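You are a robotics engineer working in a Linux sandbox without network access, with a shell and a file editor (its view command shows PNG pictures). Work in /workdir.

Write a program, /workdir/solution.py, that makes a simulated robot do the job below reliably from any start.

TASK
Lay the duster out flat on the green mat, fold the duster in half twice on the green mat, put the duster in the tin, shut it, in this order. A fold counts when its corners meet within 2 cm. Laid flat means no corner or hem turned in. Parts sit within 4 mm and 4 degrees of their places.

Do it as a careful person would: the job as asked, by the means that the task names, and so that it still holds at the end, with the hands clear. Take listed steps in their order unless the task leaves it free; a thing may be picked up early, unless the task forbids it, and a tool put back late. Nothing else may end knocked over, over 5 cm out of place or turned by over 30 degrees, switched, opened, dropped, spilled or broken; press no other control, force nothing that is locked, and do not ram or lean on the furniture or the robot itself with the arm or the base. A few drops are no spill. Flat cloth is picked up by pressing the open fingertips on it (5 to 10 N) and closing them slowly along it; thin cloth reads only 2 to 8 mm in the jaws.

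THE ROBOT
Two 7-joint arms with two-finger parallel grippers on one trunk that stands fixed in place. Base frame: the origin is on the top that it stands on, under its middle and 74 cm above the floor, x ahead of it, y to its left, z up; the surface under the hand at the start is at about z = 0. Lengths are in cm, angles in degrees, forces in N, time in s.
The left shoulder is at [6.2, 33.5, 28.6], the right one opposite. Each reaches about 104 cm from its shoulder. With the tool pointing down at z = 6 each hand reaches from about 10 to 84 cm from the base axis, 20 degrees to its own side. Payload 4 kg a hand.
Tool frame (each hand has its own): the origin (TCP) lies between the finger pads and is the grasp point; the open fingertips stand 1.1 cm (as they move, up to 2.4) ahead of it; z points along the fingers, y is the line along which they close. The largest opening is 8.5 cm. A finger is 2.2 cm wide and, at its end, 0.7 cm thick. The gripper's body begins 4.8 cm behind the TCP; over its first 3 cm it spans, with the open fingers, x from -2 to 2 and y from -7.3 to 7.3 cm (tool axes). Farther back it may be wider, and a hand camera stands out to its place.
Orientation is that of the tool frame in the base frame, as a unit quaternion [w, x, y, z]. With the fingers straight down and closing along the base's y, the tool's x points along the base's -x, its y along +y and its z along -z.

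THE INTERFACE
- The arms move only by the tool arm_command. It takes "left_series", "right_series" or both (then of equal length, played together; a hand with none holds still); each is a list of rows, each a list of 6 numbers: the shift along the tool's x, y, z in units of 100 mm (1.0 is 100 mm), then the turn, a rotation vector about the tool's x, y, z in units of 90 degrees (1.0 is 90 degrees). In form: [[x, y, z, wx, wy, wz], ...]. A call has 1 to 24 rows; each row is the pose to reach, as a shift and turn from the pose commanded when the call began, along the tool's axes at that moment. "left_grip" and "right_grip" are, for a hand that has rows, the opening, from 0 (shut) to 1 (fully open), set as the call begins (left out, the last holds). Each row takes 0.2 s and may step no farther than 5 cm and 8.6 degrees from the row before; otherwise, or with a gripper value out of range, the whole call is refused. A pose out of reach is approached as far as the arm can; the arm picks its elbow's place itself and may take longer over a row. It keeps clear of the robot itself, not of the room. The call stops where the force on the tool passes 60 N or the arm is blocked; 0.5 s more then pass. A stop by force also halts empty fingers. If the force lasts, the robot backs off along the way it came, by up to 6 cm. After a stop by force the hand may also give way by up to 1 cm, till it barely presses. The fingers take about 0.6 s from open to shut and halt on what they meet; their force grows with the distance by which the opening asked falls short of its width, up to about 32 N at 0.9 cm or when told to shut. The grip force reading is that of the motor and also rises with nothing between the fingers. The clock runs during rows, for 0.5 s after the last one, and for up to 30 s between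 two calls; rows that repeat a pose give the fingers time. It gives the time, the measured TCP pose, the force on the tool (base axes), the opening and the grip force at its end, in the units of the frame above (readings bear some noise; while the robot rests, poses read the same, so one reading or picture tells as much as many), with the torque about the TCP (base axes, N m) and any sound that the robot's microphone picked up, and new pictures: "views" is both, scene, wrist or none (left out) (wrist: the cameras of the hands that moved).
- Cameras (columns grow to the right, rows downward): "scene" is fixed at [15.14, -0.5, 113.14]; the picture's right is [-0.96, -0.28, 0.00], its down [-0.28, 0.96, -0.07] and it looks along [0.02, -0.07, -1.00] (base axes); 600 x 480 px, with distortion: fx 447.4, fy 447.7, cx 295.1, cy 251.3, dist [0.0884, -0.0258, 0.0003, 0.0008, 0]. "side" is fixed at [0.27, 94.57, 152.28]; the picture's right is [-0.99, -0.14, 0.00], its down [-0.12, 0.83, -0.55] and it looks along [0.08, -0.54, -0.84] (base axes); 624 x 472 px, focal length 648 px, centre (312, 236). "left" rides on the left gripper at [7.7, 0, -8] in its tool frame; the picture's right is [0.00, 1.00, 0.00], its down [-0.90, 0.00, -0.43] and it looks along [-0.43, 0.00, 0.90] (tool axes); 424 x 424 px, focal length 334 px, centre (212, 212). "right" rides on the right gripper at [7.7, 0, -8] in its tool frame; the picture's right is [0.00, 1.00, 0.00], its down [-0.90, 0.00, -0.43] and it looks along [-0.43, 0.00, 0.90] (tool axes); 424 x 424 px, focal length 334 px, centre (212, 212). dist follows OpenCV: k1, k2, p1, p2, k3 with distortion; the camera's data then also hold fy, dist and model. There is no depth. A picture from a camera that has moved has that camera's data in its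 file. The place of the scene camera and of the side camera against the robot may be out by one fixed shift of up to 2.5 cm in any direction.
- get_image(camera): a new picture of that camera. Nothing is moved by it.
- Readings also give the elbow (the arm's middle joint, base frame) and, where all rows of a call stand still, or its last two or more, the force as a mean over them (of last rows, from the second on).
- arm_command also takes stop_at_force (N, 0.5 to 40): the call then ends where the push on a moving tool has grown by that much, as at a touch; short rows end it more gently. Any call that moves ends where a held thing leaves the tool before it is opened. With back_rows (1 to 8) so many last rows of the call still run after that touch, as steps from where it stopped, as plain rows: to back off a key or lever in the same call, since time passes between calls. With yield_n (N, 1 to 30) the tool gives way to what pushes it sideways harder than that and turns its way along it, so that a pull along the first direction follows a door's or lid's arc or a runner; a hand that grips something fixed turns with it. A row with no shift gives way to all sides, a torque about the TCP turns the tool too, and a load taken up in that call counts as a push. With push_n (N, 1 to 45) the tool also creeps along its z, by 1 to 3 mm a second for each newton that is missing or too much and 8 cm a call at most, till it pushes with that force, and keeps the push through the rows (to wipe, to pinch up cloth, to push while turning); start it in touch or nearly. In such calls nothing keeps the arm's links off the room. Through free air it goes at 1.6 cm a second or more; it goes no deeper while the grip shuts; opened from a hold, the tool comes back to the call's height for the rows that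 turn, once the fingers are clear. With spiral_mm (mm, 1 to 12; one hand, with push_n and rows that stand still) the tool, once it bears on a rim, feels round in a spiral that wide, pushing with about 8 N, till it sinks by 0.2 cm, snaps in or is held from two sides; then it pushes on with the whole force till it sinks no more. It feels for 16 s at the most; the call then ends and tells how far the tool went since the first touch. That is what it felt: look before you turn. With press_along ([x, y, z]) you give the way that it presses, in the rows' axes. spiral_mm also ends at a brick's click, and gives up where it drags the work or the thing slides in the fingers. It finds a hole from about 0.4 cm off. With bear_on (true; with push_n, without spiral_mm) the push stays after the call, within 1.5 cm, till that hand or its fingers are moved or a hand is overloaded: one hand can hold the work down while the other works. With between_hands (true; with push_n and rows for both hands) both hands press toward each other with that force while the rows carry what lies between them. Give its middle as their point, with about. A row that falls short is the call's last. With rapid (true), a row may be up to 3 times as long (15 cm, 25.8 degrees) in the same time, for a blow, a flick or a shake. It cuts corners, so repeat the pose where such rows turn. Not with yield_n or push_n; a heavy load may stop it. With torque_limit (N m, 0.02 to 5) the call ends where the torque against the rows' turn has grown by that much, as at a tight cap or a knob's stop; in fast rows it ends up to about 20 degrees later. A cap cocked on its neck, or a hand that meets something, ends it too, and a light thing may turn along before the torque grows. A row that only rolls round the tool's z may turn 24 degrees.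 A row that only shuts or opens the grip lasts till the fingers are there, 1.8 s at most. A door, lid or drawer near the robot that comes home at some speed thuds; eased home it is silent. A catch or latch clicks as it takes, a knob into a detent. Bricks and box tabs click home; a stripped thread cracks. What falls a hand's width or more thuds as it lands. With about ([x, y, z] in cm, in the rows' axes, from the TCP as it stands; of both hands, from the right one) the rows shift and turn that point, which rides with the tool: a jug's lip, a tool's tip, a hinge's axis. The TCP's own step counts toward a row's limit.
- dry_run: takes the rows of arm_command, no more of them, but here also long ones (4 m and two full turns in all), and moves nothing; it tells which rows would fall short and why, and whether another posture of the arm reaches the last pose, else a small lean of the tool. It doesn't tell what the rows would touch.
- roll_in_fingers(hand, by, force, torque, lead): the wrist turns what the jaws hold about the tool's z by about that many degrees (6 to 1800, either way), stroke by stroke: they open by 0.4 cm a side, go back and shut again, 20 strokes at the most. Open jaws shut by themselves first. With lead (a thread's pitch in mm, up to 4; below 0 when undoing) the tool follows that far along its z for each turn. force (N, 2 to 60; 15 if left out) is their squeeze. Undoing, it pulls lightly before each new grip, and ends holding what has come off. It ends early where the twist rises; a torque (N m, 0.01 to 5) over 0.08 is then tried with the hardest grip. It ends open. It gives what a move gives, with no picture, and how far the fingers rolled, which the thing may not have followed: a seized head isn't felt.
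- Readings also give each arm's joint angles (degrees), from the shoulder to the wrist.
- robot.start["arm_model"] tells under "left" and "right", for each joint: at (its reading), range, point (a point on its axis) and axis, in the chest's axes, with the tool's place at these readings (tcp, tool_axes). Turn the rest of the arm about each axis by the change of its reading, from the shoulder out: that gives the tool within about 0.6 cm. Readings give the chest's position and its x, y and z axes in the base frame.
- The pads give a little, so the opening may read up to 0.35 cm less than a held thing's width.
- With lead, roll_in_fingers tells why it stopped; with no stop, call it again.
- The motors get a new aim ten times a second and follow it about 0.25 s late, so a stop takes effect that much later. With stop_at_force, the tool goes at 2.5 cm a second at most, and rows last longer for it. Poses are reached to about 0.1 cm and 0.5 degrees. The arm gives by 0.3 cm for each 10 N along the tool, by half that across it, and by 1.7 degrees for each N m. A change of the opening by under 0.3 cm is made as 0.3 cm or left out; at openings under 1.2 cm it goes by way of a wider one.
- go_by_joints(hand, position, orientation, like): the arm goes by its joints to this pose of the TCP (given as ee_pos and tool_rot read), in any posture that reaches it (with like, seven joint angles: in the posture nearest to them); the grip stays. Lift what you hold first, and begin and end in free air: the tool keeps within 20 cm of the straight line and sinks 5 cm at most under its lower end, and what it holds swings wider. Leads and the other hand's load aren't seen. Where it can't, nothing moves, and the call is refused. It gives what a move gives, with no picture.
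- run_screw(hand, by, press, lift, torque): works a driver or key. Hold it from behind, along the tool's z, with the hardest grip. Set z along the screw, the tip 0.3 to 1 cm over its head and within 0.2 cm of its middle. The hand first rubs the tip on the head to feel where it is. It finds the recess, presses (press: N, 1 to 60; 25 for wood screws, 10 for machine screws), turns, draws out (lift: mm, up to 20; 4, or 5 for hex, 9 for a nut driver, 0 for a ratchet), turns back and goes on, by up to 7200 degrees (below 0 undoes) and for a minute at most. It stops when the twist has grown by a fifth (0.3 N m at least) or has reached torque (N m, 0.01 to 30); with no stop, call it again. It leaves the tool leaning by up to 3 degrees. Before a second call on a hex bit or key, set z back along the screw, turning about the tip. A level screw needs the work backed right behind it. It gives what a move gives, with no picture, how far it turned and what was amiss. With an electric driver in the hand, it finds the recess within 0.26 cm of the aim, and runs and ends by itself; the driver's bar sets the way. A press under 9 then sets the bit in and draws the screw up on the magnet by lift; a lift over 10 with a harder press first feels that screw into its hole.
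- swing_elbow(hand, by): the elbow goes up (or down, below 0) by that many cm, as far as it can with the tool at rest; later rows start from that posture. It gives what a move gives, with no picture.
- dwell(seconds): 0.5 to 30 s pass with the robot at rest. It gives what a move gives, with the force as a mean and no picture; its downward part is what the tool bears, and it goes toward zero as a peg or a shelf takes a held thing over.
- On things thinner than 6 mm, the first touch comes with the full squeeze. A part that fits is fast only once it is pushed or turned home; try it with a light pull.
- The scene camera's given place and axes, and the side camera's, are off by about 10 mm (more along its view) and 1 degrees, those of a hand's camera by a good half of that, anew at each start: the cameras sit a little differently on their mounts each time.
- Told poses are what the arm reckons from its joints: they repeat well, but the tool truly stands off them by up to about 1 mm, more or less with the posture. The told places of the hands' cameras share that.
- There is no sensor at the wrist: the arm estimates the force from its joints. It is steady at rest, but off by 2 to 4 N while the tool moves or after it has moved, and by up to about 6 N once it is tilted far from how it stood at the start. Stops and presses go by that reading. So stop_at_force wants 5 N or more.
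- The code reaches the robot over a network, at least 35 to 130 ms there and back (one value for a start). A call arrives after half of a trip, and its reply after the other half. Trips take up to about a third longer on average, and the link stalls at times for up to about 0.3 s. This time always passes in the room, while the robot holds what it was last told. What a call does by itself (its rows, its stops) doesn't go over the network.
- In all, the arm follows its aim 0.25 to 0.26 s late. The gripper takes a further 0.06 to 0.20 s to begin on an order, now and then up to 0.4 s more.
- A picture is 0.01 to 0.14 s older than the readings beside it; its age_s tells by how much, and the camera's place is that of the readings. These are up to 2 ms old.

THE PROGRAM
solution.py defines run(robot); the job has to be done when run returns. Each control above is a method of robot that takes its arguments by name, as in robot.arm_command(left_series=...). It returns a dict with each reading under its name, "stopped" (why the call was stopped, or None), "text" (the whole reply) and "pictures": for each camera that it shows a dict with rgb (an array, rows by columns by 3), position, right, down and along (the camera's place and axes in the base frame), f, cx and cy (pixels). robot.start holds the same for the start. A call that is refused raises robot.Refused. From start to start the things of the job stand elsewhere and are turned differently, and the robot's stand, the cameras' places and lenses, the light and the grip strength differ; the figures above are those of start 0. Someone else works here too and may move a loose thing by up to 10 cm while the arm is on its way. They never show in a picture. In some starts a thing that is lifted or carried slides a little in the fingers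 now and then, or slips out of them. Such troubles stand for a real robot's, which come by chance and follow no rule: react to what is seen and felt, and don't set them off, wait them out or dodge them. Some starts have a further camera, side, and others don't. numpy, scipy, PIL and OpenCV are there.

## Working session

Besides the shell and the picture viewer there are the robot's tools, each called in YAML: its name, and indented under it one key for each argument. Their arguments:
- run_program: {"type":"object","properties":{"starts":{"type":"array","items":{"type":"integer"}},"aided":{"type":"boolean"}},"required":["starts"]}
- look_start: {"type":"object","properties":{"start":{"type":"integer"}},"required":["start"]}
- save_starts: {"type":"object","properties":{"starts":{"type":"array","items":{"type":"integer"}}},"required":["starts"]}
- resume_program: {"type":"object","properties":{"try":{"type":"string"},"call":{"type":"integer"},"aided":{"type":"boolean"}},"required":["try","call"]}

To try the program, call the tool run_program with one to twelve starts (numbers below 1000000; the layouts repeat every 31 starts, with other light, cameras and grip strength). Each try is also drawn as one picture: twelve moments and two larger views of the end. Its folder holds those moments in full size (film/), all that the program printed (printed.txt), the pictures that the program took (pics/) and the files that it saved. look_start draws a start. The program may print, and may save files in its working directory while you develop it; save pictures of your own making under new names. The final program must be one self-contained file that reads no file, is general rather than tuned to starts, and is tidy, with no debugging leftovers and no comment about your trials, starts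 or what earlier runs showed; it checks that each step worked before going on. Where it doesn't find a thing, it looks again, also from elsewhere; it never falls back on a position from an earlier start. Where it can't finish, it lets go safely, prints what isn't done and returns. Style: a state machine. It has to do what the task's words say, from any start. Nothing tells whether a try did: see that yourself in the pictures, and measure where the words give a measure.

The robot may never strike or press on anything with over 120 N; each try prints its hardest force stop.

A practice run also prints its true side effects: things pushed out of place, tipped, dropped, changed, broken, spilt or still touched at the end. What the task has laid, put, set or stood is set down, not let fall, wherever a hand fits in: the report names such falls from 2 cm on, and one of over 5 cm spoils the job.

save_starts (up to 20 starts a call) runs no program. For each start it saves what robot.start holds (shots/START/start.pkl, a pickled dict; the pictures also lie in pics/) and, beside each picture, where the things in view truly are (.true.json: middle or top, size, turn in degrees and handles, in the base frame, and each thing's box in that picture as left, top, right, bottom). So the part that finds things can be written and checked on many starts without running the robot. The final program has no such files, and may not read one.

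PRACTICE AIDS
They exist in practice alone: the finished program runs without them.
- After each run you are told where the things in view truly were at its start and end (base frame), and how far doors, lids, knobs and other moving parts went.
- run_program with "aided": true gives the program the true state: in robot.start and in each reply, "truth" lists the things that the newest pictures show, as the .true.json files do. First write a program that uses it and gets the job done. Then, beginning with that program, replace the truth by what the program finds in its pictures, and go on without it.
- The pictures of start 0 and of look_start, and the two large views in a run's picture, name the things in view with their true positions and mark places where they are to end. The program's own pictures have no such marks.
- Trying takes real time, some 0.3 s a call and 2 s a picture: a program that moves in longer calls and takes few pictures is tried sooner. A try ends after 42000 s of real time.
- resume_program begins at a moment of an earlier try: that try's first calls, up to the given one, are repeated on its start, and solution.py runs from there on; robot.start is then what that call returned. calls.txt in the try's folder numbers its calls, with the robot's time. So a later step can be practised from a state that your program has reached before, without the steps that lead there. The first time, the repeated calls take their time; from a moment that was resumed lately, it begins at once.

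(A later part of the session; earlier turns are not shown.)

```bash
cd /workdir/dev; cat hands.py flat.py
```

```text
# ---------------------------------------------------------------- taking hold of cloth

# How far in from the edge the fingers stand, their opening and push, and whether they stand beside the cloth.
# Fingers on the cloth gather its top layer alone; fingers on both sides of a corner gather all layers.
Pinch = namedtuple("Pinch", "depth opening push beside")
ON_TOP = Pinch(3.0, 3.6, 7.5, False)
AT_HEM = Pinch(2.0, 3.6, 7.5, False)
ROUND_CORNER = Pinch(1.4, 5.8, 4.0, True)
ROUND_PACKET = Pinch(1.9, 6.8, 4.0, True)
PRESSING = Pinch(3.2, 2.0, 5.0, False)
LEANS = np.array([pose((0, 0), 0, 0, lean, toward) for lean in (12, 26) for toward in range(0, 360, 45)] + [0 * UP])


class Hands:
    """The ways in which a hand takes, carries and lets go of cloth."""

    def __init__(self, arms, eyes, scene):
        self.arms, self.eyes, self.scene = arms, eyes, scene

    def options(self, hand, tip, pinch, later=()):
        """Poses with both fingertips level for a pinch at a tip, the best first, and their costs.

        later holds the (place, turn) pairs that the hand is to go on to.
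        """
        spot = tip.place + pinch.depth * unit(tip.inward)
        twists = (0, -10, 10) if pinch.beside else (0, -12, 12, -24, 24)
        side, twist, lean = np.array(list(product((0, 180), twists, range(-22, 33, 6)))).T
        heights = 0.3 + self.scene.support(spot) + 1.1 * np.sin(np.radians(abs(lean)))
        poses = unwound(hand, [pose(spot, z, tip.inward + s + t, l, tip.inward + t)
                               for z, s, t, l in zip(heights, side, twist, lean)])
        room = np.minimum(room_for(hand, poses, self.arms.boxes), room_for(hand, poses + 9 * UP, self.arms.boxes) + 1)
        cost = (twist / 24)**2 + (lean / 14)**2 + pinch.beside * (np.minimum(lean, 0) / 6)**2
        cost = cost + 2 * np.maximum(1.5 - room, 0)**2
        for (xy, turn), yaw in product(later, np.unique(poses[:, 3])):
            ends = pose(xy, 2.5, yaw + turn) + LEANS
            cramped = max(2 - room_for(hand, ends, self.arms.boxes).max(), 0)
            cost[poses[:, 3] == yaw] += (roll_excess(hand, xy, yaw + turn) / 8)**2 + cramped**2 / 2
        return poses[cost.argsort()], np.sort(cost)

    def nearer_hand(self, tip, pinch, later, rather):
        """The hand that can best work alone at a tip, its pose there and the cost of that."""
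        best = {hand: [column[0] for column in self.options(hand, tip, pinch, later)] for hand in HANDS}
        hand = min(HANDS, key=lambda h: best[h][1] + 2 * (h != rather))
        return hand, *best[hand]

    def hover(self, hand, p, opening):
        """Takes the hand over pose p, with its camera nearly above the fingertips' place, and looks."""
        over = np.array([p + pose(-back * unit(p[3]), 11, 0) for back in (5, 2.5, 0)])
        room = room_for(hand, over, self.arms.boxes, self.arms.balls(OTHER[hand]))
        self.arms.travel(hand, over[np.minimum(room, 1.5).argmax()], grip={hand: opening})
        return Outline([self.eyes.snap(hand, close=True)], p[:2], 9)

    def take(self, hand, p, tip, pinch, outline):
        """Looks again at a tip of the outline and pinches the cloth there."""
        for attempt in range(3):
            close = self.hover(hand, p, pinch.opening)
            again = close.tip_near(tip.place, 2.5) if tip.quality > 0 else None
            if again is not None:
                p = p + pose(again.place - tip.place, 0, 0)
                tip = again
            elif attempt == 0 and close.differs(outline):
                raise Trouble("the duster is not where it was")
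            if self.arms.pinch(hand, p + pose(0.4 * attempt * unit(tip.inward), 0, 0), pinch.opening, pinch.push + attempt):
                return
            self.arms.move({hand: p + 6 * UP}, grip={hand: pinch.opening})
        raise Trouble("the duster does not come into the fingers")

    def carry(self, routes, **options):
        """Moves hands that hold the duster, and makes sure that they still do."""
        arrived = self.arms.glide(routes, fixed_end=False, step=2.5, **options)
        if not all(self.arms.holds(hand) for hand in routes):
            raise Trouble("the duster slipped out of the fingers")
        if not arrived:
            raise Trouble("the hands were stopped on their way")

    def let_go(self, hand):
        """Sets held cloth down, spreads it with the opening fingers and lifts the hand."""
        p, push = self.arms.where(hand), 4 + np.clip(self.arms.force(hand)[2], -1, 4)
        self.arms.touch(hand, p - UP * (p[2] + 0.4))
        self.arms.press(hand, [self.arms.where(hand)] * 4, push, grip={hand: 4.0})
        self.lift(hand)

    def lift(self, *hands):
        self.arms.glide({hand: self.arms.where(hand) + 10 * UP for hand in hands}, fixed_end=False)


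class Pair:
    """Both hands holding the duster, on a line that runs from the right hand to the left."""

    def __init__(self, hands, tips, pinch, later):
        """Plans the grips; later holds, by hand, the (place, turn) pairs that it is to go on to."""
        self.hands, self.arms, self.tips, self.pinch = hands, hands.arms, tips, pinch
        self.along = nearest(heading(tips["left"].place - tips["right"].place), 45)
        self.apart = np.clip(2 * (20 - dist(tips["left"].place, tips["right"].place)), 0, 12)
        (lefts, left_cost), (rights, right_cost) = (hands.options(h, tips[h], pinch, later[h]) for h in HANDS)
        i, k = np.indices((12, 12)).reshape(2, -1)
        leaning = rights[k] + pose((0, 0), 0, 0, self.apart, self.along + 180)
        gaps = ball_gap(arm_balls("left", lefts[i]), arm_balls("right", leaning))
        cost = left_cost[i] + right_cost[k] + 2 * np.maximum(1.5 - gaps, 0)**2
        self.cost, self.poses = cost.min(), {"left": lefts[i[cost.argmin()]], "right": rights[k[cost.argmin()]]}

    def take(self, outline):
        arms = self.arms
        self.hands.scene.park("left")
        self.hands.take("right", self.poses["right"], self.tips["right"], self.pinch, outline)
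        slack = 0.6 * self.pinch.beside * unit(self.along)
        self.hands.carry({"right": arms.where("right") + pose(slack, 0.4, 0, self.apart, self.along + 180)})
        self.hands.take("left", self.poses["left"], self.tips["left"], self.pinch, outline)
        left, right = (arms.where(hand) for hand in HANDS)
        self.middle, self.span = (left + right)[:2] / 2, dist(left[:2], right[:2])
        self.along = nearest(heading((left - right)[:2]), self.along)
        self.yaws = {"left": left[3] - self.along, "right": right[3] - self.along}

    def routes(self, stops):
        """Poses for stops of (middle, height, heading of the line, lean to its left)."""
        return {hand: [pose(middle + side * self.span / 2 * unit(along), z, along + self.yaws[hand], lean, along + 90)
                       + pose((0, 0), 0, 0, side * self.apart, along) for middle, z, along, lean in stops]
                for hand, side in (("left", 1), ("right", -1))}

    def go(self, stops, **options):
        self.hands.carry(self.routes(stops), **options)
        self.middle, _, self.along, _ = stops[-1]

    def stretch(self, span):
        """Draws the hands apart to a span, or less where the cloth comes taut."""
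        if span > self.span + 0.5:
            goal = self.arms.where("left") + pose((span - self.span) * unit(self.along), 0, 0)
            taut = not self.arms.move({"left": goal}, step=0.35, stop_at_force=5)
            span = dist(*(self.arms.where(hand)[:2] for hand in HANDS)) - 1.2 * taut
        self.span, self.apart = span, self.apart * (span < 18)

    def release(self, ahead, aside=0.0):
        """Opens the fingers a little, strokes the freed edge to the line's left and lifts the hands."""
        self.arms.hold(HANDS, 3, grip=dict.fromkeys(HANDS, 2.3))
        if ahead:
            self.arms.glide({hand: self.arms.where(hand) + pose(ahead * unit(self.along + 90) + side * aside * unit(self.along), 0, 0)
                             for hand, side in (("left", 1), ("right", -1))}, fixed_end=False, step=1.2)
        self.hands.lift(*HANDS)


# ---------------------------------------------------------------- laying flat

POSTS = (((6, 33), 4.7), ((0, 0), 5.4), ((6, -33), 4.7))
# Cloth that is laid face down leaves the fingers forward, and its edge ends so far ahead of them.
FLOP = 5.9
HEM_SPAN = 23.5
# Distance before the end, offset to the side away from the robot, and height, on the way down.
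LAY_PATH = ((29, 3, 31), (25, 3, 26), (17, 2.5, 19), (8.5, 1, 11), (2.5, 0, 5), (0, 0, 2.2))
# Places against the mat's middle, each with the height at which hanging cloth passes it.
DRAG_PATH = (((6, -22), 38), ((9, -10), 25), ((15, 1), 13), ((16.5, 13), 1.2))


def spare(sheet, mat):
    """How far (cm) a sheet lies inside the mat and off the robot's feet."""
    feet = [sheet.outside(np.array(centre)) - radius for centre, radius in POSTS]
    return min(0.5 - mat.outside(sheet.corners()).max(), *feet)


def resting_place(sheet, mat):
    """The place on the mat that has room for a sheet and takes the least turning."""
    def cost(v):
        room = min(spare(Rect(v[:2], v[2], sheet.size), mat), 1.5)
        return ((v[2] - sheet.yaw) / 40)**2 + dist(v[:2], sheet.centre) / 200 - room

    starts = [np.r_[mat.centre, sheet.yaw + turn] for turn in (-30, 0, 30)]
    fits = [minimize(cost, v, method="Nelder-Mead", options={"initial_simplex": v + np.eye(4, 3) * 3, "xatol": 0.05})
            for v in starts]
    v = min(fits, key=lambda fit: fit.fun).x
    return Rect(v[:2], v[2], sheet.size)


class Spreader:
    """Opens the duster and places it on the mat."""

    def __init__(self, hands):
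        self.hands, self.arms, self.scene = hands, hands.arms, hands.scene

    def trail(self, hand, inward, hanging):
        """Draws the cloth that one hand holds over the mat, so that it trails behind and opens."""
        start = self.arms.where(hand)
        route, place, facing = [start + UP * (max(38 - start[2], 0) if hanging else 0.4)], start[:2], inward
        for spot, z in DRAG_PATH[0 if hanging else 1:]:
            spot = self.scene.mat.at(*spot)
            facing = nearest(heading(place - spot) if len(route) > hanging else self.scene.mat.yaw - 105, facing)
            yaw = start[3] + facing - inward
            route.append(pose(spot, z if hanging else 1.2, yaw + roll_excess(hand, spot, yaw)))
            place = spot
        self.hands.carry({hand: route})
        self.hands.let_go(hand)

    def drag(self, outline, attempt):
        """Takes the duster by one point and trails it: flat where it lies before the mat, else hanging."""
        mat, tin = self.scene.mat, self.scene.tin
        way = unit(mat.yaw + 75)
        tips = outline.tips + [outline.farthest(heading(way) + turn) for turn in (0, -90, 180, 90)]
        hanging = attempt > 1 or (outline.centre - mat.centre) @ way > -15 or tin.outside(outline.rim).min() < 0.5
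        if tin.outside(outline.centre) < 0:
            tips = [Tip(tin.centre - ON_TOP.depth * unit(tin.yaw), tin.yaw, 0)]
            self.scene.mind(self.scene.lid)
        plans = []
        for tip in tips:
            later = [(mat.at(*DRAG_PATH[-1][0]), nearest(mat.yaw - 97 - tip.inward, 0))]
            hand, p, cost = self.hands.nearer_hand(tip, ON_TOP, later, "left")
            plans.append((cost - 3 * tip.quality - (0 if hanging else tip.place @ way), hand, p, tip))
        plans.sort(key=lambda plan: plan[0])
        _, hand, p, tip = plans[attempt % 2 if hanging and len(plans) > 1 else 0]
        self.scene.park(OTHER[hand])
        self.hands.take(hand, p, tip, ON_TOP, outline)
        self.trail(hand, tip.inward, hanging)
        self.scene.mind(tin, self.scene.lid)
        self.scene.duster = mat.at(11, -2)

    def plan_lay(self, outline, least):
        """The best pair of tips to lift the duster by, with the place to lay it; None if there is none."""
        mat, best = self.scene.mat, None
        for right, left in product(outline.tips, repeat=2):
            line = left.place - right.place
            along = nearest(heading(line), 45)
            if not (12 < np.linalg.norm(line) < SIDE + 2 and -45 < along < 125):
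                continue
            askew = nearest(right.inward - along - 45, 0), nearest(left.inward - along - 135, 0)
            merit = (right.quality + 0.1) * (left.quality + 0.1) * np.exp(-np.sum(np.square(askew)) / 60**2)
            if merit < least:
                continue
            sure = min(right.quality, left.quality) > 0.6
            sheet = Rect(mat.at(2.8, -1.6) if sure else mat.at(10, -4), mat.yaw + 10, SIDE)
            later = {hand: [(sheet.at(side * HEM_SPAN / 2, SIDE / 2 - FLOP + 2), sheet.yaw - along - skew)]
                     for hand, side, skew in zip(("right", "left"), (-1, 1), askew)}
            pair = Pair(self.hands, {"left": left, "right": right}, ROUND_CORNER, later)
            merit *= np.exp(-pair.cost / 8)
            if pair.cost < 12 and (best is None or merit > best[0]):
                best = merit, pair, sheet
        return best and best[1:]

    def lay(self, outline, pair, sheet):
        """Lifts the duster by two tips till it hangs, and lays it down with its upper face below."""
        pair.take(outline)
        pair.go([(pair.middle, 5, pair.along, 0)])
        for hand, square in (("right", 45), ("left", 135)):
            pair.yaws[hand] += nearest(square + pair.along - pair.tips[hand].inward, 0)
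        pair.span = min(pair.span, HEM_SPAN)
        stops = [(sheet.at(aside, SIDE / 2 - FLOP - before), z, sheet.yaw, 0) for before, aside, z in LAY_PATH]
        pair.go([(pair.middle, 20, pair.along, 0), (stops[0][0], 34, sheet.yaw, 0)])
        pair.stretch(HEM_SPAN)
        pair.go(stops[:1])
        pair.go(stops[1:])
        pair.release(3.5, 1.5)
        self.scene.duster = sheet.centre

    def tug(self, outline, sheet, tips):
        """Slides the corner that lies farthest inside its place out to it, under the pressing fingertips."""
        arms, goal = self.arms, resting_place(sheet, self.scene.mat)
        outward = np.array([unit(goal.yaw + 45 + 90 * k) for k in range(4)])
        wanted = goal.corners() - [tip.place for tip in tips]
        k = ((wanted * outward).sum(1) + 0.5 * np.linalg.norm(wanted, axis=1)).argmax()
        end, turn = goal.corners()[k] - PRESSING.depth * outward[k], goal.yaw - sheet.yaw
        tip = Tip(tips[k].place, sheet.yaw + 225 + 90 * k, 0)
        hand, p, _ = self.hands.nearer_hand(tip, PRESSING, [(end, turn)], "right")
        self.scene.park(OTHER[hand])
        if self.hands.hover(hand, p, PRESSING.opening).differs(outline):
            raise Trouble("the duster is not where it was")
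        push = arms.bear_on(hand, p, PRESSING.opening, PRESSING.push) + PRESSING.push
        rows = arms.steer({hand: turned(arms.where(hand), end, turn)}, fixed_end=False)
        arms.press(hand, arms.trace(rows, 1.8, 6)[hand], push)
        self.hands.lift(hand)
        self.scene.duster = goal.centre
```

```bash
cd /workdir/dev; cat fold.py tin.py main.py; cat x3.py spy.py
```

```text
# ---------------------------------------------------------------- folding

# Distance before the end, height and lean of the hands while they lay the hanging halves down.
DRAPE_PATH = ((18, 15, 15), (14, 11.5, 15), (7, 5.5, 20), (0, 1.0, 25))
# Share of the way and height of the hands while they turn one half over onto the other.
FLIP_PATH = ((0.08, 4.5), (0.3, 9), (0.57, 11), (0.81, 8.5), (0.95, 4.8), (1, 2.2))
FOLD_AHEAD = 1.8
MAT_BORDER = 2.2


def fold_by_draping(hands, outline, tips):
    """Lifts the flat duster along its middle line and lays the hanging halves down together."""
    mat = hands.scene.mat
    corners = np.array([tip.place for tip in tips])
    near, *_, far = sorted((corners + np.roll(corners, 1, 0)) / 2, key=lambda middle: middle @ unit(mat.yaw))
    along = heading(far - near)
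    end = np.array([mat.size[0] / 2 - MAT_BORDER - FOLD_AHEAD, MAT_BORDER + (SIDE - mat.size[1]) / 2])
    later = {hand: [(mat.at(*end + [0, side * SIDE / 2]), mat.yaw + 90 - along)] for hand, side in zip(HANDS, (1, -1))}
    pair = Pair(hands, {"right": Tip(near, along, 0), "left": Tip(far, along + 180, 0)}, AT_HEM, later)
    pair.take(outline)
    pair.go([(pair.middle, 15, pair.along, 0), (mat.at(*end - [9, 0]), 15, mat.yaw + 50, -5)])
    pair.go([(mat.at(*end - [before, 0]), z, mat.yaw + 90, -lean) for before, z, lean in DRAPE_PATH])
    pair.release(0)
    hands.scene.duster = mat.at(*end - [5, 0])


def fold_by_flipping(hands, outline, strip):
    """Takes one end of the folded duster by its corners and turns it over onto the other end."""
    far_left, far_right, right, left = outline.corner_tips(strip)
    ways = {"left": far_left.place - left.place, "right": far_right.place - right.place}
    ways = {hand: way * (1 - (FLOP + 1) / np.linalg.norm(way)) for hand, way in ways.items()}
    tips = {"left": left, "right": right}
    pair = Pair(hands, tips, ROUND_CORNER, {hand: [(tips[hand].place + ways[hand], 0)] for hand in HANDS})
    pair.take(outline)
    start, way = pair.middle - 0.3 * unit(pair.along), (ways["left"] + ways["right"]) / 2
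    pair.go([(start + share * way, z, pair.along, 0) for share, z in FLIP_PATH])
    pair.release(3.5, 0.5)
    hands.scene.duster = strip.at(0, SIDE / 4)


# ---------------------------------------------------------------- the tin

# Place along the tin and height of the hands while they lay the hanging packet into it.
STOW_PATH = ((-4, 22), (-4, 17.5), (-6.8, 15), (-6.5, 12.5), (-2, 9.5), (2.5, 6), (5.4, 3.6))
KNOB_GRIP = 1.7
SEATED = 4.3


def free_place(tin, home, lid, zones):
    """The place nearest to home where the tin is out of some zones, and how much better it is than its own."""
    def overlap(box, other):
        return max(1 - min(other.outside(box.rim()).min(), box.outside(other.corners()).min()), 0)

    def cost(box):
        between = Rect((box.centre + tin.centre) / 2, (box.yaw + tin.yaw) / 2, TIN_SIDE)
        return (dist(box.centre, home.centre) + abs(box.yaw - yaw) / 6
                + 12 * sum(overlap(box, zone) for zone in zones)
                + 200 * (sum(overlap(box, solid) for solid in (lid, *ROOM[:2])) + overlap(between, lid)))

    yaw = nearest(home.yaw, tin.yaw, 90)
    shifts = product(range(-6, 25, 2), range(-26, 9, 2), (0, nearest(zones[0].yaw - yaw, 0, 90)))
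    best = min((Rect(home.centre + [x, y], yaw + turn, TIN_SIDE, TIN_HEIGHT) for x, y, turn in shifts), key=cost)
    return best, cost(tin) - cost(best)


def move_tin(arms, scene, goal):
    """Takes the tin by a wall and sets it down at goal."""
    hand, tin = "right", scene.tin
    turn, reach = goal.yaw - tin.yaw, (TIN_SIDE - TIN_WALL) / 2
    out = tin.yaw + np.repeat([0, 90, 180, 270], 2)
    poses = unwound(hand, [pose(tin.centre + reach * unit(a), 2.2, a + side) for a, side in zip(out, [90, -90] * 4)])
    ends = np.array([turned(p, goal.centre + reach * unit(a + turn), turn) for a, p in zip(out, poses)])
    room = np.minimum(room_for(hand, poses, ROOM), room_for(hand, ends, ROOM))
    best = (np.minimum(room, 5) - abs(poses[:, 3] - arms.where(hand)[3]) / 200).argmax()
    p, end = poses[best], ends[best]
    arms.travel(hand, p + 5 * UP, grip={hand: 3.6})
    if arms.move({hand: p}, step=1.0, stop_at_force=8):
        arms.hold([hand], 2, grip={hand: 0})
    if arms.holds(hand):
        arms.move({hand: [p + 1.2 * UP, end + 1.2 * UP]}, step=1.5, turn=5)
        arms.touch(hand, arms.where(hand) - 1.6 * UP, 6)
        tin.centre, tin.yaw = goal.centre + (arms.where(hand) - end)[:2], goal.yaw
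    arms.hold([hand], 2, grip={hand: 3.0})
    arms.move({hand: arms.where(hand) + 9 * UP})


def stow_packet(hands, outline, packet):
    """Lifts the folded duster by the ends of its last fold and lays it into the tin."""
    scene, tin = hands.scene, hands.scene.tin
    *_, right, left = outline.corner_tips(packet)
    tips, plans = {"left": left, "right": right}, []
    for yaw in nearest(tin.yaw + np.arange(0, 360, 90), 60):
        goal = Rect(tin.centre, yaw, TIN_SIDE)
        later = {hand: [(goal.at(side * 5.7, -STOW_PATH[-1][0]), yaw - packet.yaw)] for hand, side in zip(HANDS, (1, -1))}
        pair = Pair(hands, tips, ROUND_PACKET, later)
        plans.append((pair.cost + ((yaw - 70) / 45)**2, yaw, pair))
    _, yaw, pair = min(plans, key=lambda plan: plan[0])
    pair.take(outline)
    pair.go([(pair.middle + ahead * unit(pair.along + 90), z, pair.along, 0) for ahead, z in ((3, 9), (6, 22))])
    scene.mind(scene.lid)
    scene.duster = tin.centre
    for _ in range(3):
        pair.go([(pair.middle, 22, pair.along, 0), (tin.centre + 4 * unit(yaw + 90), 22, yaw, 0)])
        scene.follow(tin, [hands.eyes.snap(hand) for hand in HANDS])
        yaw, aim = nearest(tin.yaw, yaw, 90), tin.centre
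        stops = [(aim + ahead * unit(yaw - 90), z, yaw, 0) for ahead, z in STOW_PATH]
        pair.go(stops[:-2])
        if scene.follow(tin, [hands.eyes.snap(hand) for hand in HANDS]) > 0.2 and dist(tin.centre, aim) < 1.2:
            break
    pair.go(stops[-2:], stop_at_force=12)
    pair.release(0)
    scene.mind(tin, scene.lid)


def lies_in_tin(sight, tin):
    """Whether the duster is seen inside the tin, with nothing of it on or over the rim."""
    chart = Chart([sight], "yellow", tin.centre, 16, 0.15, z=TIN_HEIGHT, blue_hides=False)
    depth = tin.outside(chart.xy[chart.mask])
    inside, over = ((depth < -TIN_WALL).sum() * chart.cell**2, (depth > -TIN_WALL / 2).sum() * chart.cell**2)
    return inside > 80 and over < 0.6


def put_lid_on(arms, scene):
    """Takes the lid by its knob and presses it onto the tin; True if it went home."""
    tin, lid = scene.tin, scene.lid
    turn = nearest(tin.yaw - lid.yaw, 0, 90)
    yaws, leans = np.array(list(product(range(0, 360, 15), range(-20, 21, 5)))).T
    heights = lid.top - LID_HEIGHT + KNOB_GRIP + 1.1 * np.sin(np.radians(abs(leans)))
    plans = []
    for hand in HANDS:
        poses = unwound(hand, [pose(lid.centre, z, yaw, lean, yaw) for z, yaw, lean in zip(heights, yaws, leans)])
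        ends = np.array([turned(p, tin.centre, turn) for p in poses]) + SEATED * UP
        room = np.min([room_for(hand, q, ROOM) for q in (poses, (poses + ends) / 2, ends)], axis=0)
        cost = (2 * np.maximum(2 - room, 0)**2 + (leans / 10)**2 + 3 * (hand == "left")
                + abs(poses[:, 3] - arms.where(hand)[3]) / 200)
        plans.append((cost.min(), hand, poses[cost.argmin()]))
    _, hand, p = min(plans, key=lambda plan: plan[0])
    scene.park(OTHER[hand])
    arms.travel(hand, p + 4 * UP, grip={hand: 5.0})
    if not arms.touch(hand, p, 6):
        arms.hold([hand], 2, grip={hand: 0})
    home = False
    if arms.holds(hand) and arms.width(hand) > 2:
        p = arms.where(hand)
        seat = turned(p, tin.centre, turn) + (SEATED + LID_HEIGHT - lid.top) * UP
        home = seat_lid(arms, hand, p, seat)
        lid.centre, lid.yaw, lid.top = (tin.centre, tin.yaw, SEATED + LID_HEIGHT) if home else (lid.centre, lid.yaw, lid.top)
    arms.hold([hand], 2, grip={hand: 5.0})
    arms.move({hand: arms.where(hand) + 8 * UP})
    return home


def seat_lid(arms, hand, start, seat):
    """Carries the held lid to its seat and presses it home; if it does not go in, takes it back."""
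    over, lifted = seat + 1.8 * UP, start + UP * (seat[2] + 1.8 - start[2])
    carried = arms.move({hand: [lifted, over]}, step=2.5, turn=5)
    zero = np.clip(arms.force(hand)[2], -4, 4)
    if carried and arms.touch(hand, seat - 0.9 * UP, 6) and abs(arms.where(hand)[2] - seat[2]) < 0.25:
        arms.press(hand, [arms.where(hand)] * 3, zero + 10)
        return True
    if arms.holds(hand) and arms.move({hand: [arms.where(hand) + 1.5 * UP, lifted, start + UP]}, step=2.5, turn=5):
        arms.touch(hand, start - 0.9 * UP, 6)
    return False


# ---------------------------------------------------------------- the job

MOST_STEPS = 48
FOLDED = SIDE / 2 + 0.2
LEFT_TO_DO = {"find_things": 0, "make_room": 0, "spread": 0, "fold_once": 1, "fold_twice": 1, "check_folds": 1,
              "put_back": 2, "stow": 2, "check_tin": 2, "shut": 3}
STEPS = ("laying the duster flat on the mat", "folding it twice", "putting it in the tin", "shutting the tin")


class Job:
    """The state machine. Each state looks whether the step before it has worked, acts, and names the next."""

    def __init__(self, robot):
        self.robot, self.arms = robot, Arms(robot)
        self.eyes = Eyes(robot, self.arms)
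        self.scene = Scene(self.arms, self.eyes)
        self.hands = Hands(self.arms, self.eyes, self.scene)
        self.spreader = Spreader(self.hands)
        self.tin_moves = self.drags = self.lays = self.tugs = 0
        self.tangled = False
        self.flat = self.tin_home = None

    def run(self):
        state = "find_things"
        for _ in range(MOST_STEPS):
            try:
                if state != "find_things" and self.scene.tin is None:
                    self.scene.find_boxes()
                state = getattr(self, state)()
            except (Trouble, self.robot.Refused) as trouble:
                print(f"{state}: {trouble}")
                self.let_go()
                state = "spread" if state == "fold_once" else state
            if state == "done":
                return
        print("Not done:", ", ".join(STEPS[LEFT_TO_DO[state]:]))

    def let_go(self):
        """Sets down whatever the hands still hold and takes them clear."""
        arms = self.arms
        try:
            for hand in HANDS:
                if not arms.holds(hand):
                    arms.hold([hand], 1, grip={hand: max(arms.width(hand), 2.5)})
                    if arms.where(hand)[2] < 8:
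                        self.hands.lift(hand)
            holding = [hand for hand in HANDS if arms.holds(hand)]
            if len(holding) == 1 and arms.where(holding[0])[2] > 8 and arms.width(holding[0]) < 2:
                self.scene.park(OTHER[holding[0]])
                self.spreader.trail(holding[0], self.scene.mat.yaw - 105, hanging=True)
            elif holding:
                arms.move({hand: arms.where(hand) * (1 - UP) + 1.5 * UP for hand in holding}, step=0.5, stop_at_force=5)
                arms.hold(holding, 2, grip={hand: arms.width(hand) + 2.2 for hand in holding})
                self.hands.lift(*holding)
        except (Trouble, self.robot.Refused):
            arms.hold(HANDS, 2, grip=dict.fromkeys(HANDS, 4.0))
        self.scene.mind(*(box for box in (self.scene.tin, self.scene.lid) if box))

    def start_over(self):
        self.tangled, self.drags, self.lays, self.tugs = True, 0, 0, 0
        return "make_room"

    def shift_tin(self, zones, worth):
        """Moves the tin out of some zones, as near its own place as they allow; False if it may stay."""
        scene = self.scene
        scene.measure(scene.tin)
        self.tin_home = self.tin_home or Rect(scene.tin.centre, scene.tin.yaw, TIN_SIDE)
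        goal, gain = free_place(scene.tin, self.tin_home, scene.lid, zones)
        self.tin_moves = self.tin_moves + 1 if gain > worth and self.tin_moves < 3 else 0
        if self.tin_moves:
            move_tin(self.arms, scene, goal)
        return self.tin_moves > 0

    def find_things(self):
        self.arms.set_posture("right", PARK["right"])
        self.scene.find_mat()
        self.scene.find_boxes()
        return "make_room"

    def make_room(self):
        mat = self.scene.mat
        zones = [Rect(mat.at(5, -2), mat.yaw, mat.size + [10, 12]), Rect(mat.at(0, -30), mat.yaw, (28, 24))]
        return "make_room" if self.shift_tin(zones, 12) else "spread"

    def spread(self):
        outline = self.scene.find_duster()
        sheet = outline.fit((SIDE, SIDE))
        tips = outline.corner_tips(sheet)
        share, (short, over) = outline.area / SIDE**2, outline.misfit(sheet)
        patient = self.tugs < 6
        square = short < 1.3 and all(tip.quality > 0.4 or not outline.shows(tip.place, 2.5) for tip in tips)
        if share > (0.965 if patient else 0.94) and square and spare(sheet, self.scene.mat) > (-0.7 if patient else -1.5):
            self.flat = outline, tips
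            return "fold_once"
        if share > 0.86 and short < 3.5 and self.tugs < 8:
            self.tugs += 1
            self.spreader.tug(outline, sheet, tips)
            return "spread"
        self.tugs = 0
        plan = None if self.tangled or self.lays > 2 else self.spreader.plan_lay(outline, 0.02 if self.drags else 0.2)
        if plan and outline.centre[1] > self.scene.mat.centre[1] - 22:
            self.lays += 1
            self.spreader.lay(outline, *plan)
        else:
            self.tangled, self.drags, self.lays = False, self.drags + 1, 0
            self.spreader.drag(outline, self.drags - 1)
        return "spread"

    def fold_once(self):
        self.tugs = 0
        fold_by_draping(self.hands, *self.flat)
        return "fold_twice"

    def folded_shape(self, outline, length):
        """The rectangle that the duster fills when folded to a length, or None where its corners do not meet."""
        shape = outline.fit((FOLDED, length))
        short, over = outline.misfit(shape)
        return shape if short < 2.2 and over < 1.5 else None

    def fold_twice(self):
        outline = self.scene.find_duster()
        strip = self.folded_shape(outline, SIDE)
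        if strip is None or self.scene.mat.outside(strip.corners()).max() > 1.5:
            return self.start_over()
        fold_by_flipping(self.hands, outline, Rect(strip.centre, nearest(strip.yaw, self.scene.mat.yaw, 180), strip.size))
        return "check_folds"

    def check_folds(self):
        return "put_back" if self.folded_shape(self.scene.find_duster(), FOLDED) else self.start_over()

    def put_back(self):
        return "put_back" if self.shift_tin([Rect(self.scene.duster, self.scene.mat.yaw, FOLDED + 3)], 3) else "stow"

    def stow(self):
        outline = self.scene.find_duster()
        packet = self.folded_shape(outline, FOLDED)
        if packet is None:
            return self.start_over()
        stow_packet(self.hands, outline, packet.facing(self.scene.mat.yaw))
        return "check_tin"

    def check_tin(self):
        sight = self.scene.measure(self.scene.tin)
        return "shut" if lies_in_tin(sight, self.scene.tin) else self.start_over()

    def shut(self):
        scene = self.scene
        scene.measure(scene.lid)
        if put_lid_on(self.arms, scene):
            scene.measure(scene.lid)
            if dist(scene.lid.centre, scene.tin.centre) < 1.0:
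                return "done"
        return "check_tin"


def run(robot):
    Job(robot).run()

import os, sys, traceback, builtins
ROBOT=None; VIEWS=not os.environ.get('V')
def startno(): return int(os.getcwd().split('start')[-1])
def note(*a): ROBOT.note(*a)
def print(*a): builtins.print(*a); note('PRINT',*a)
def fmt(v):
    if isinstance(v,Rect): return f'R({v.centre.round(2).tolist()} {v.yaw:.1f} {v.size.round(1).tolist()} t{v.top:.1f})'
    if isinstance(v,Tip): return f'Tip({v.place.round(1).tolist()} {v.inward:.0f} q{v.quality:.2f})'
    if isinstance(v,Outline): return f'Outline(a{v.area/784:.3f} open{v.open.mean() if len(v.open) else 0:.2f} {fmt(v.tips)})'
    if isinstance(v,Pair): return f'Pair(c{v.cost:.1f} along{v.along:.0f} {fmt(v.tips)} {fmt(v.poses)})'
    if isinstance(v,np.ndarray): return str(v.round(1).tolist())
    if isinstance(v,(list,tuple)): return '['+' '.join(fmt(x) for x in v)+']'
    if isinstance(v,dict): return '{'+' '.join(f'{k}:{fmt(x)}' for k,x in v.items())+'}'
    if isinstance(v,(float,np.floating)): return f'{v:.2f}'
    if isinstance(v,(str,int,bool,np.bool_,type(None))): return str(v)
    return '.'
def watch(owner,name,before=False):
    f=globals()[name] if owner is None else getattr(owner,name)
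    def g(*a,**k):
        if before: note('>>',name,fmt([x for x in a if not isinstance(x,Outline)]))
        r=f(*a,**k)
        if not before: note('==',name,fmt([x for x in a if not isinstance(x,Outline)]),'->',fmt(r))
        return r
    if owner is None: globals()[name]=g
    else: setattr(owner,name,staticmethod(g) if isinstance(owner.__dict__[name],staticmethod) else g)
_play=Arms.play
def play(self,rows,*a,**k):
    m=self.margin(rows)
    if len(m)>6 or m.min()<1: self.robot.note('  margin',m.min().round(1),'at',m.argmin(),'of',len(m),{h:np.round(r[-1]).tolist() for h,r in rows.items()})
    if m.min()<0.5 and os.environ.get('V'):
        for i in range(len(m)):
            if m[i]<0.5: builtins.print(self.robot.n+1,i,m[i].round(1),[(h[0],rows[h][i].round().astype(int).tolist(),float(clearance(h,rows[h][i],self.boxes).round(1)[0]),int(joint_margin(h,rows[h][i])[0])) for h in rows])
    if len(rows)==2 and not a and 'views' not in k and VIEWS: k['views']='both'
    return _play(self,rows,*a,**k)
Arms.play=play
def dump(job,state):
    sc=job.scene
    _pk.dump(dict(state=state,gains=job.eyes.gains,fixes=job.eyes.fixes,shut=job.arms.shut,duster=sc.duster,
        rects={k:getattr(sc,k) and vars(getattr(sc,k)) for k in('mat','tin','lid')},
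        home=job.tin_home and vars(job.tin_home),job={k:v for k,v in vars(job).items() if isinstance(v,(int,bool))}),open(f'state{job.robot.n:03d}.pk','wb'))
def load(job,path):
    d=_pk.load(open(path,'rb')); sc=job.scene
    job.eyes.gains,job.eyes.fixes,job.arms.shut,sc.duster=d['gains'],d['fixes'],d['shut'],d['duster']
    for k,v in d['rects'].items(): setattr(sc,k,v and Rect(**v))
    vars(job).update(d['job']); job.tin_home=d['home'] and Rect(**d['home']); sc.mind(sc.tin,sc.lid); dump(job,d['state']); return d['state']
class Enough(BaseException): pass
LIMIT=dict(t=900,real=4500)
def staged(name):
    f=getattr(Job,name)
    def g(self):
        if self.arms.reading['time']-self.robot.start['time']>LIMIT['t'] or _tm.time()-self.robot.t0>LIMIT['real']: raise Enough
        note('STATE',name,'after call',self.robot.n,'t',self.arms.reading['time']); dump(self,name)
        if os.environ.get('V'): builtins.print('STATE',name,self.robot.n,self.arms.reading['time'])
        return f(self)
    setattr(Job,name,g)
for _n in LEFT_TO_DO: staged(_n)
for _o,_n in ((Outline,'misfit'),(Outline,'differs'),(Scene,'follow'),(Scene,'find_duster'),(Spreader,'plan_lay'),(Hands,'hover'),(Arms,'pinch'),
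              (None,'free_place'),(None,'lies_in_tin'),(None,'put_lid_on'),(None,'seat_lid'),(None,'resting_place')): watch(_o,_n)
for _o,_n in ((Spreader,'drag'),(Spreader,'lay'),(Spreader,'tug'),(Spreader,'trail'),(Pair,'take'),(Pair,'stretch'),(Pair,'release'),(Hands,'take'),(None,'move_tin'),(Job,'let_go')): watch(_o,_n,True)
def begin(robot):
    global ROBOT
    ROBOT=Spy(robot); return Job(ROBOT)
def guarded(f,*a):
    try: f(*a)
    except Enough: print('ENOUGH')
    except Exception: print(traceback.format_exc())
def run(robot): guarded(begin(robot).run)


import pickle as _pk, time as _tm
class Spy:
    def __init__(s,r):
        s._r=r; s.start=r.start; s.Refused=r.Refused; s.n=0; s.t0=_tm.time(); s.f=open('log.txt','w'); s.truth={}; s._keep(r.start)
    def note(s,*a): s.f.write(' '.join(map(str,a))+'\n'); s.f.flush()
    def _keep(s,r):
        for t in r.get('truth',[]) or []: s.truth[t['name']]=t if 'centre' in t else s.truth.get(t['name'],t)
        if r.get('pictures'):
            d=dict(r); d['pictures']={c:dict(p,rgb=cv2.imencode('.png',p['rgb'])[1]) for c,p in r['pictures'].items()}
            _pk.dump(d,open(f'r{s.n:03d}.pkl','wb'))
            for t in r.get('truth',[]) or []:
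                if t['name'][:3]=='tin' and 'centre' in t: s.note('    B',t['name'],t['centre'],t['yaw'],t['tilt'])
                if t['name']=='duster': s.note('    T',t['own_corners'],'top',t['top_z'],'open',t['lies_open'],{k:v for k,v in t.items() if k not in('name','own_corners','top_z','lies_open','corners','box','centre')} or '')
    def __getattr__(s,name):
        def f(**k):
            s.n+=1
            try: r=getattr(s._r,name)(**k)
            except s.Refused as e: s.note(s.n,name,'REFUSED',e); raise
            o={a:b for a,b in k.items() if not a.endswith('series') and a not in('press_along','orientation','like') and b!='none'}
            s.note(s.n,name[:4],f"t={r.get('time')} real={_tm.time()-s.t0:.0f}",o,(r.get('stopped') or '')[:110], r['text'][:300] if name=='dry_run' else [l for l in r['text'].split('\n') if 'reach' in l or not l.startswith(('time','left','right','chest')) and 'stopped' not in l] or '')
            for h in HANDS:
                if (h+'_series' in k or k.get('hand')==h) and h+'_ee_pos' in r:
                    s.note('   ',h[0],r[h+'_ee_pos'],'F',r[h+'_wrist_force'],'w',r[h+'_grip_width'],r[h+'_finger_force'],'q',[round(x) for x in r[h+'_joint angles']],'e',[round(x) for x in r[h+'_elbow']])
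            s._keep(r)
            return r
        return f
```

```bash
cd /workdir; cat st.py; python3 st.py 270 7 028_start3 028_start4 028_start5
```

```text
# st.py SIZE COLS run[:from-to] ...: top-down picture at each find_duster, labelled with what followed
from off import *
import pickle,os
size,cols=int(sys.argv[1]),int(sys.argv[2]); cx,cy,reach=map(float,os.environ.get('A','20,14,27').split(',')); ims=[]
for run in sys.argv[3:]:
    lo,hi=0,9999
    if ':' in run: run,r=run.split(':'); lo,hi=map(int,r.split('-'))
    st=pickle.load(open(sorted(glob.glob(f'runs/{run}/state*.pk'))[-1],'rb')); items=[]; n=0; pics=[]; last=None
    for l in open(f'runs/{run}/log.txt'):
        m=re.match(r'(\d+) \w+ t=',l)
        if m:
            n=int(m[1])
            if "'wrist'" in l: pics.append(n)
        if l.startswith('STATE'): pics=[]
        if l.startswith('== find_duster'): last=[pics[-1],[],re.search(r'Outline\((a\S+)',l)[1]]; items.append(last)
        if last and re.match(r'>> (drag|lay|tug|\w+)|STATE (fold|check|stow|put)|PRINT',l) and l.split()[1] not in('take','trail','stretch','release','let_go','move_tin'): last[1].append(l.split()[1][:8] if l[0]!='P' else '!')
    for n,acts,area in items:
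        if not lo<=n<=hi: continue
        d=ld(run,n); r=R0(); r.start=d; a=Arms(r); c=[k for k in d['pictures'] if k in HANDS][0]; p=d['pictures'][c]
        s=Sight(p,st['gains'][c],st['fixes'][c],((),()),a.width(c)); s.rgb=p['rgb']; t={t['name']:t for t in d.get('truth',[])}.get('duster')
        o=Outline([s],(cx,cy) if not t or t['centre'][1]>-8 else t['centre'][:2],reach); o.rim=o.rim[:0]
        ims.append(draw(s,o,t and np.array(t['own_corners']),f"{run[9:]}.{n} {t and t['lies_open']} {area} {' '.join(acts)}",size))
    if os.environ.get('R'):
        while len(ims)%cols: ims.append(0*ims[0])
show(ims,cols)
```

View /workdir/m.png

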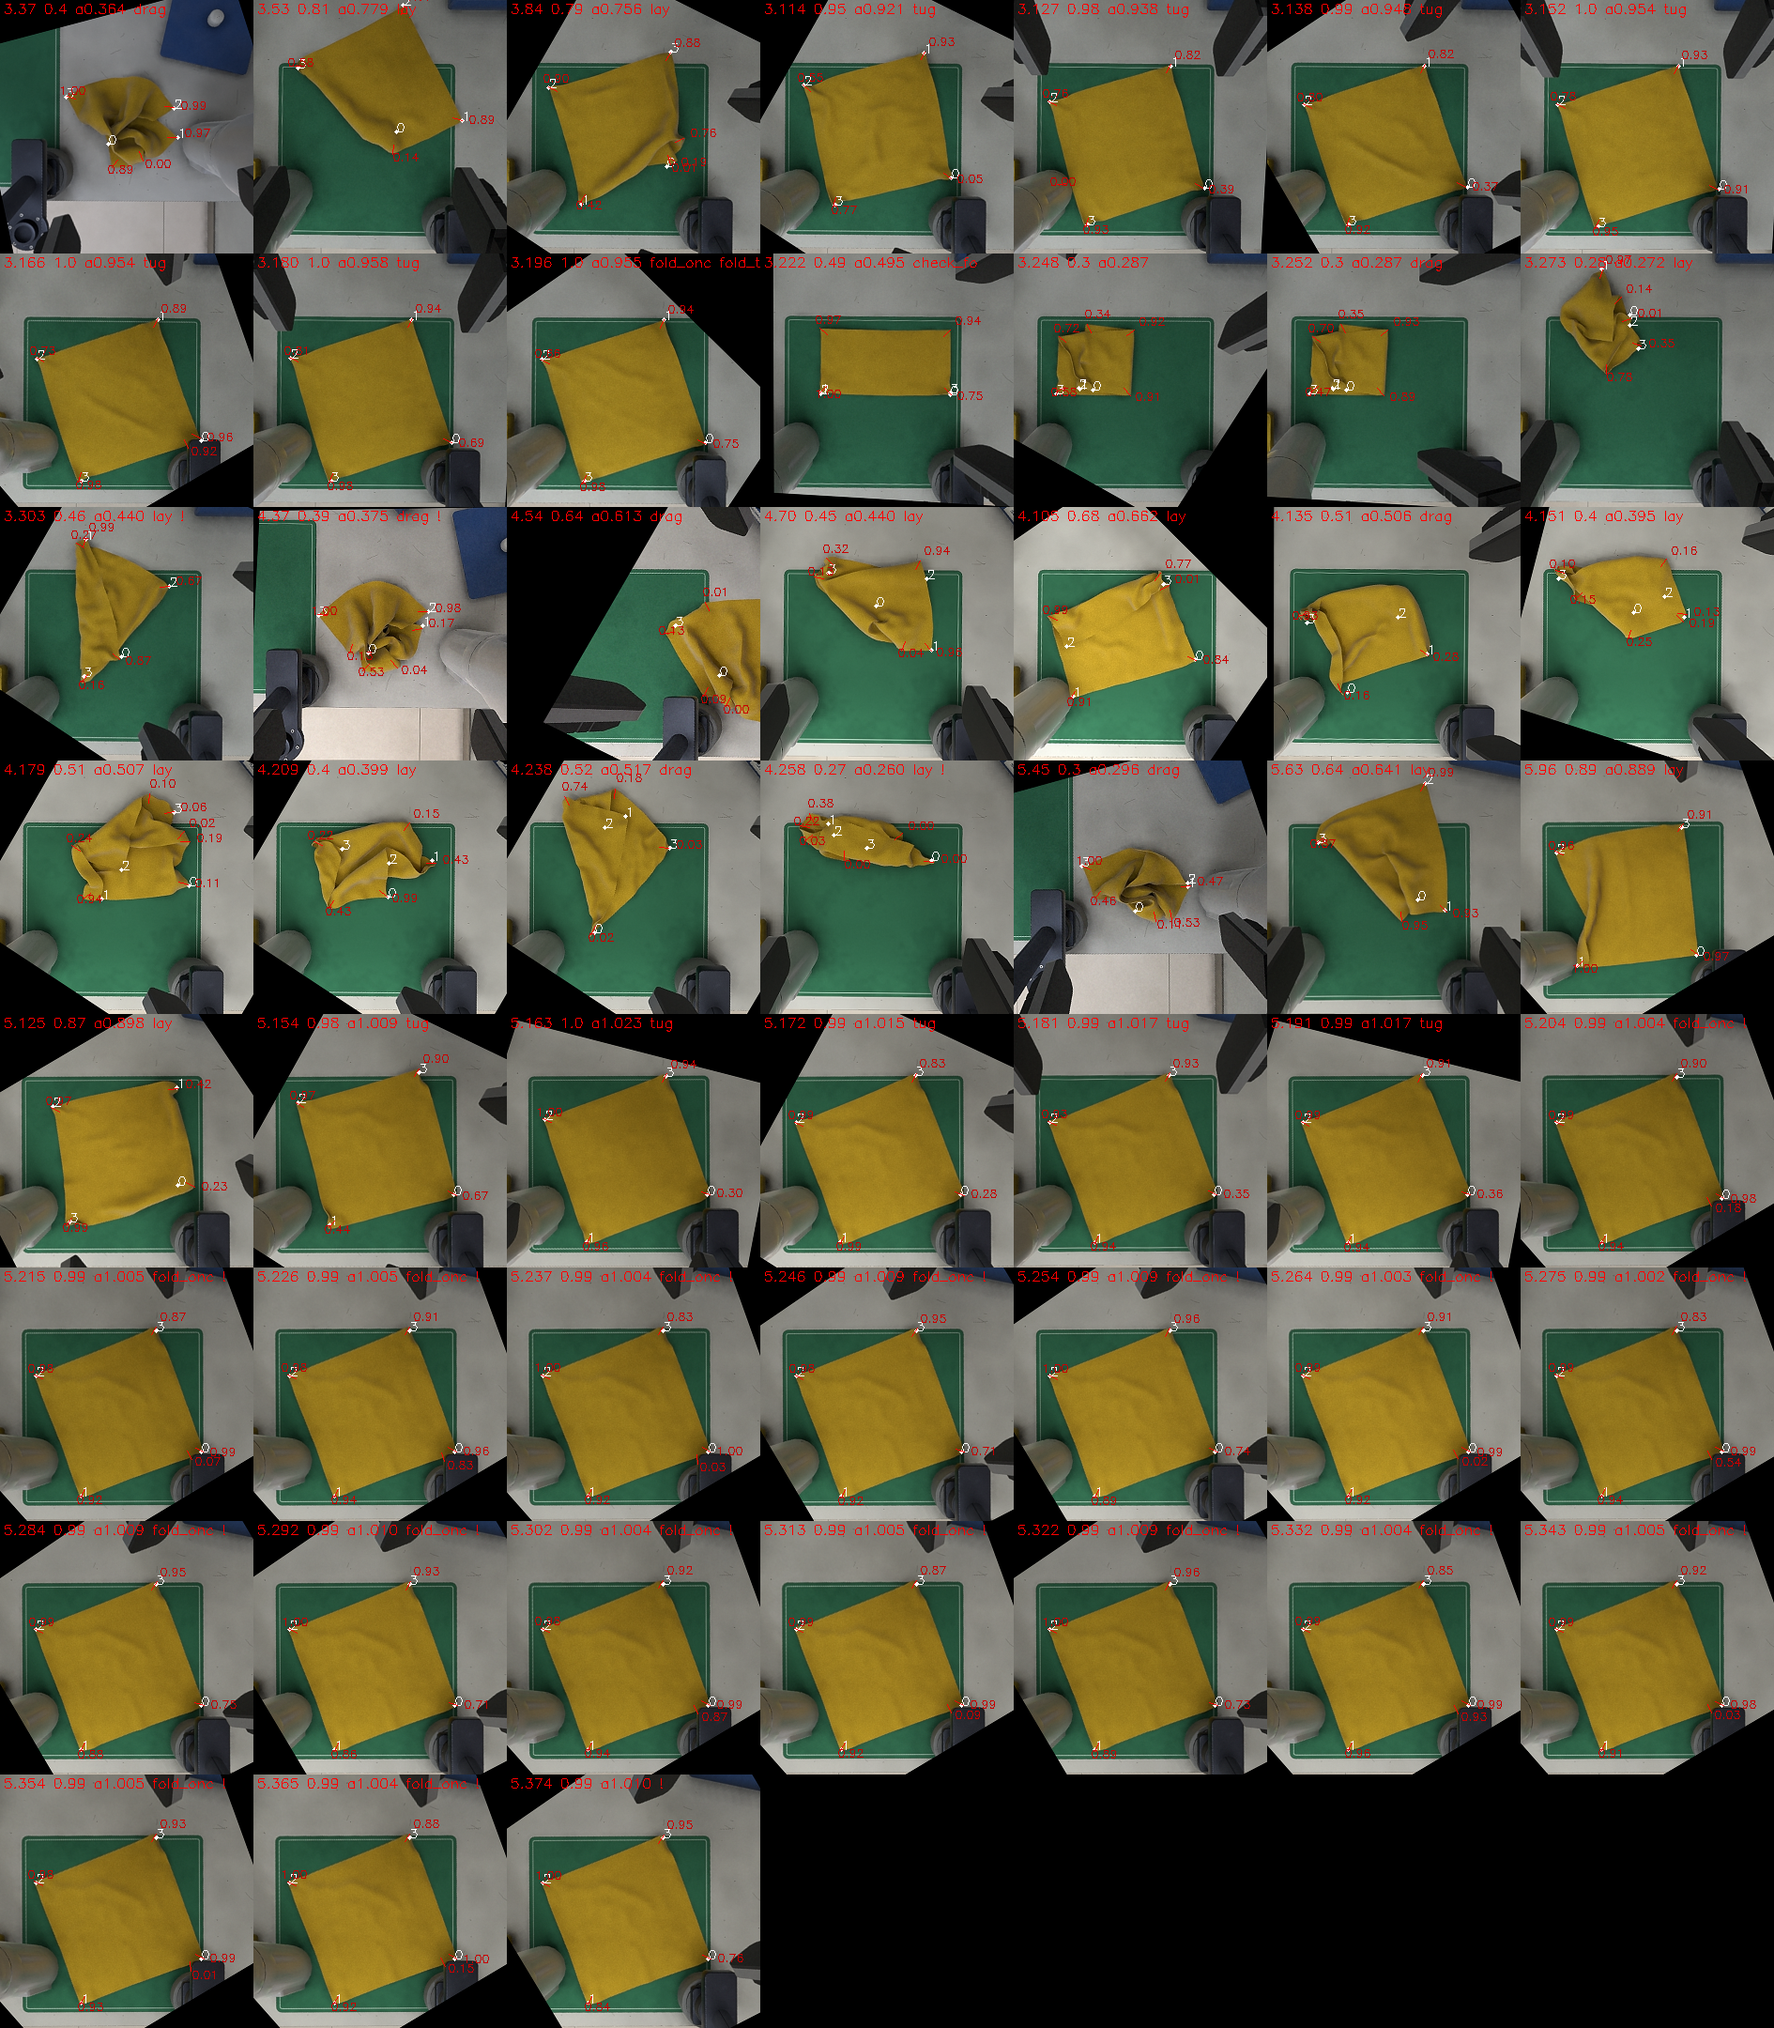

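```bash
cd /workdir; python3 st.py 250 8 028_start6 028_start8 028_start14 028_start15 028_start19 028_start24
```

```text
(no output)
```

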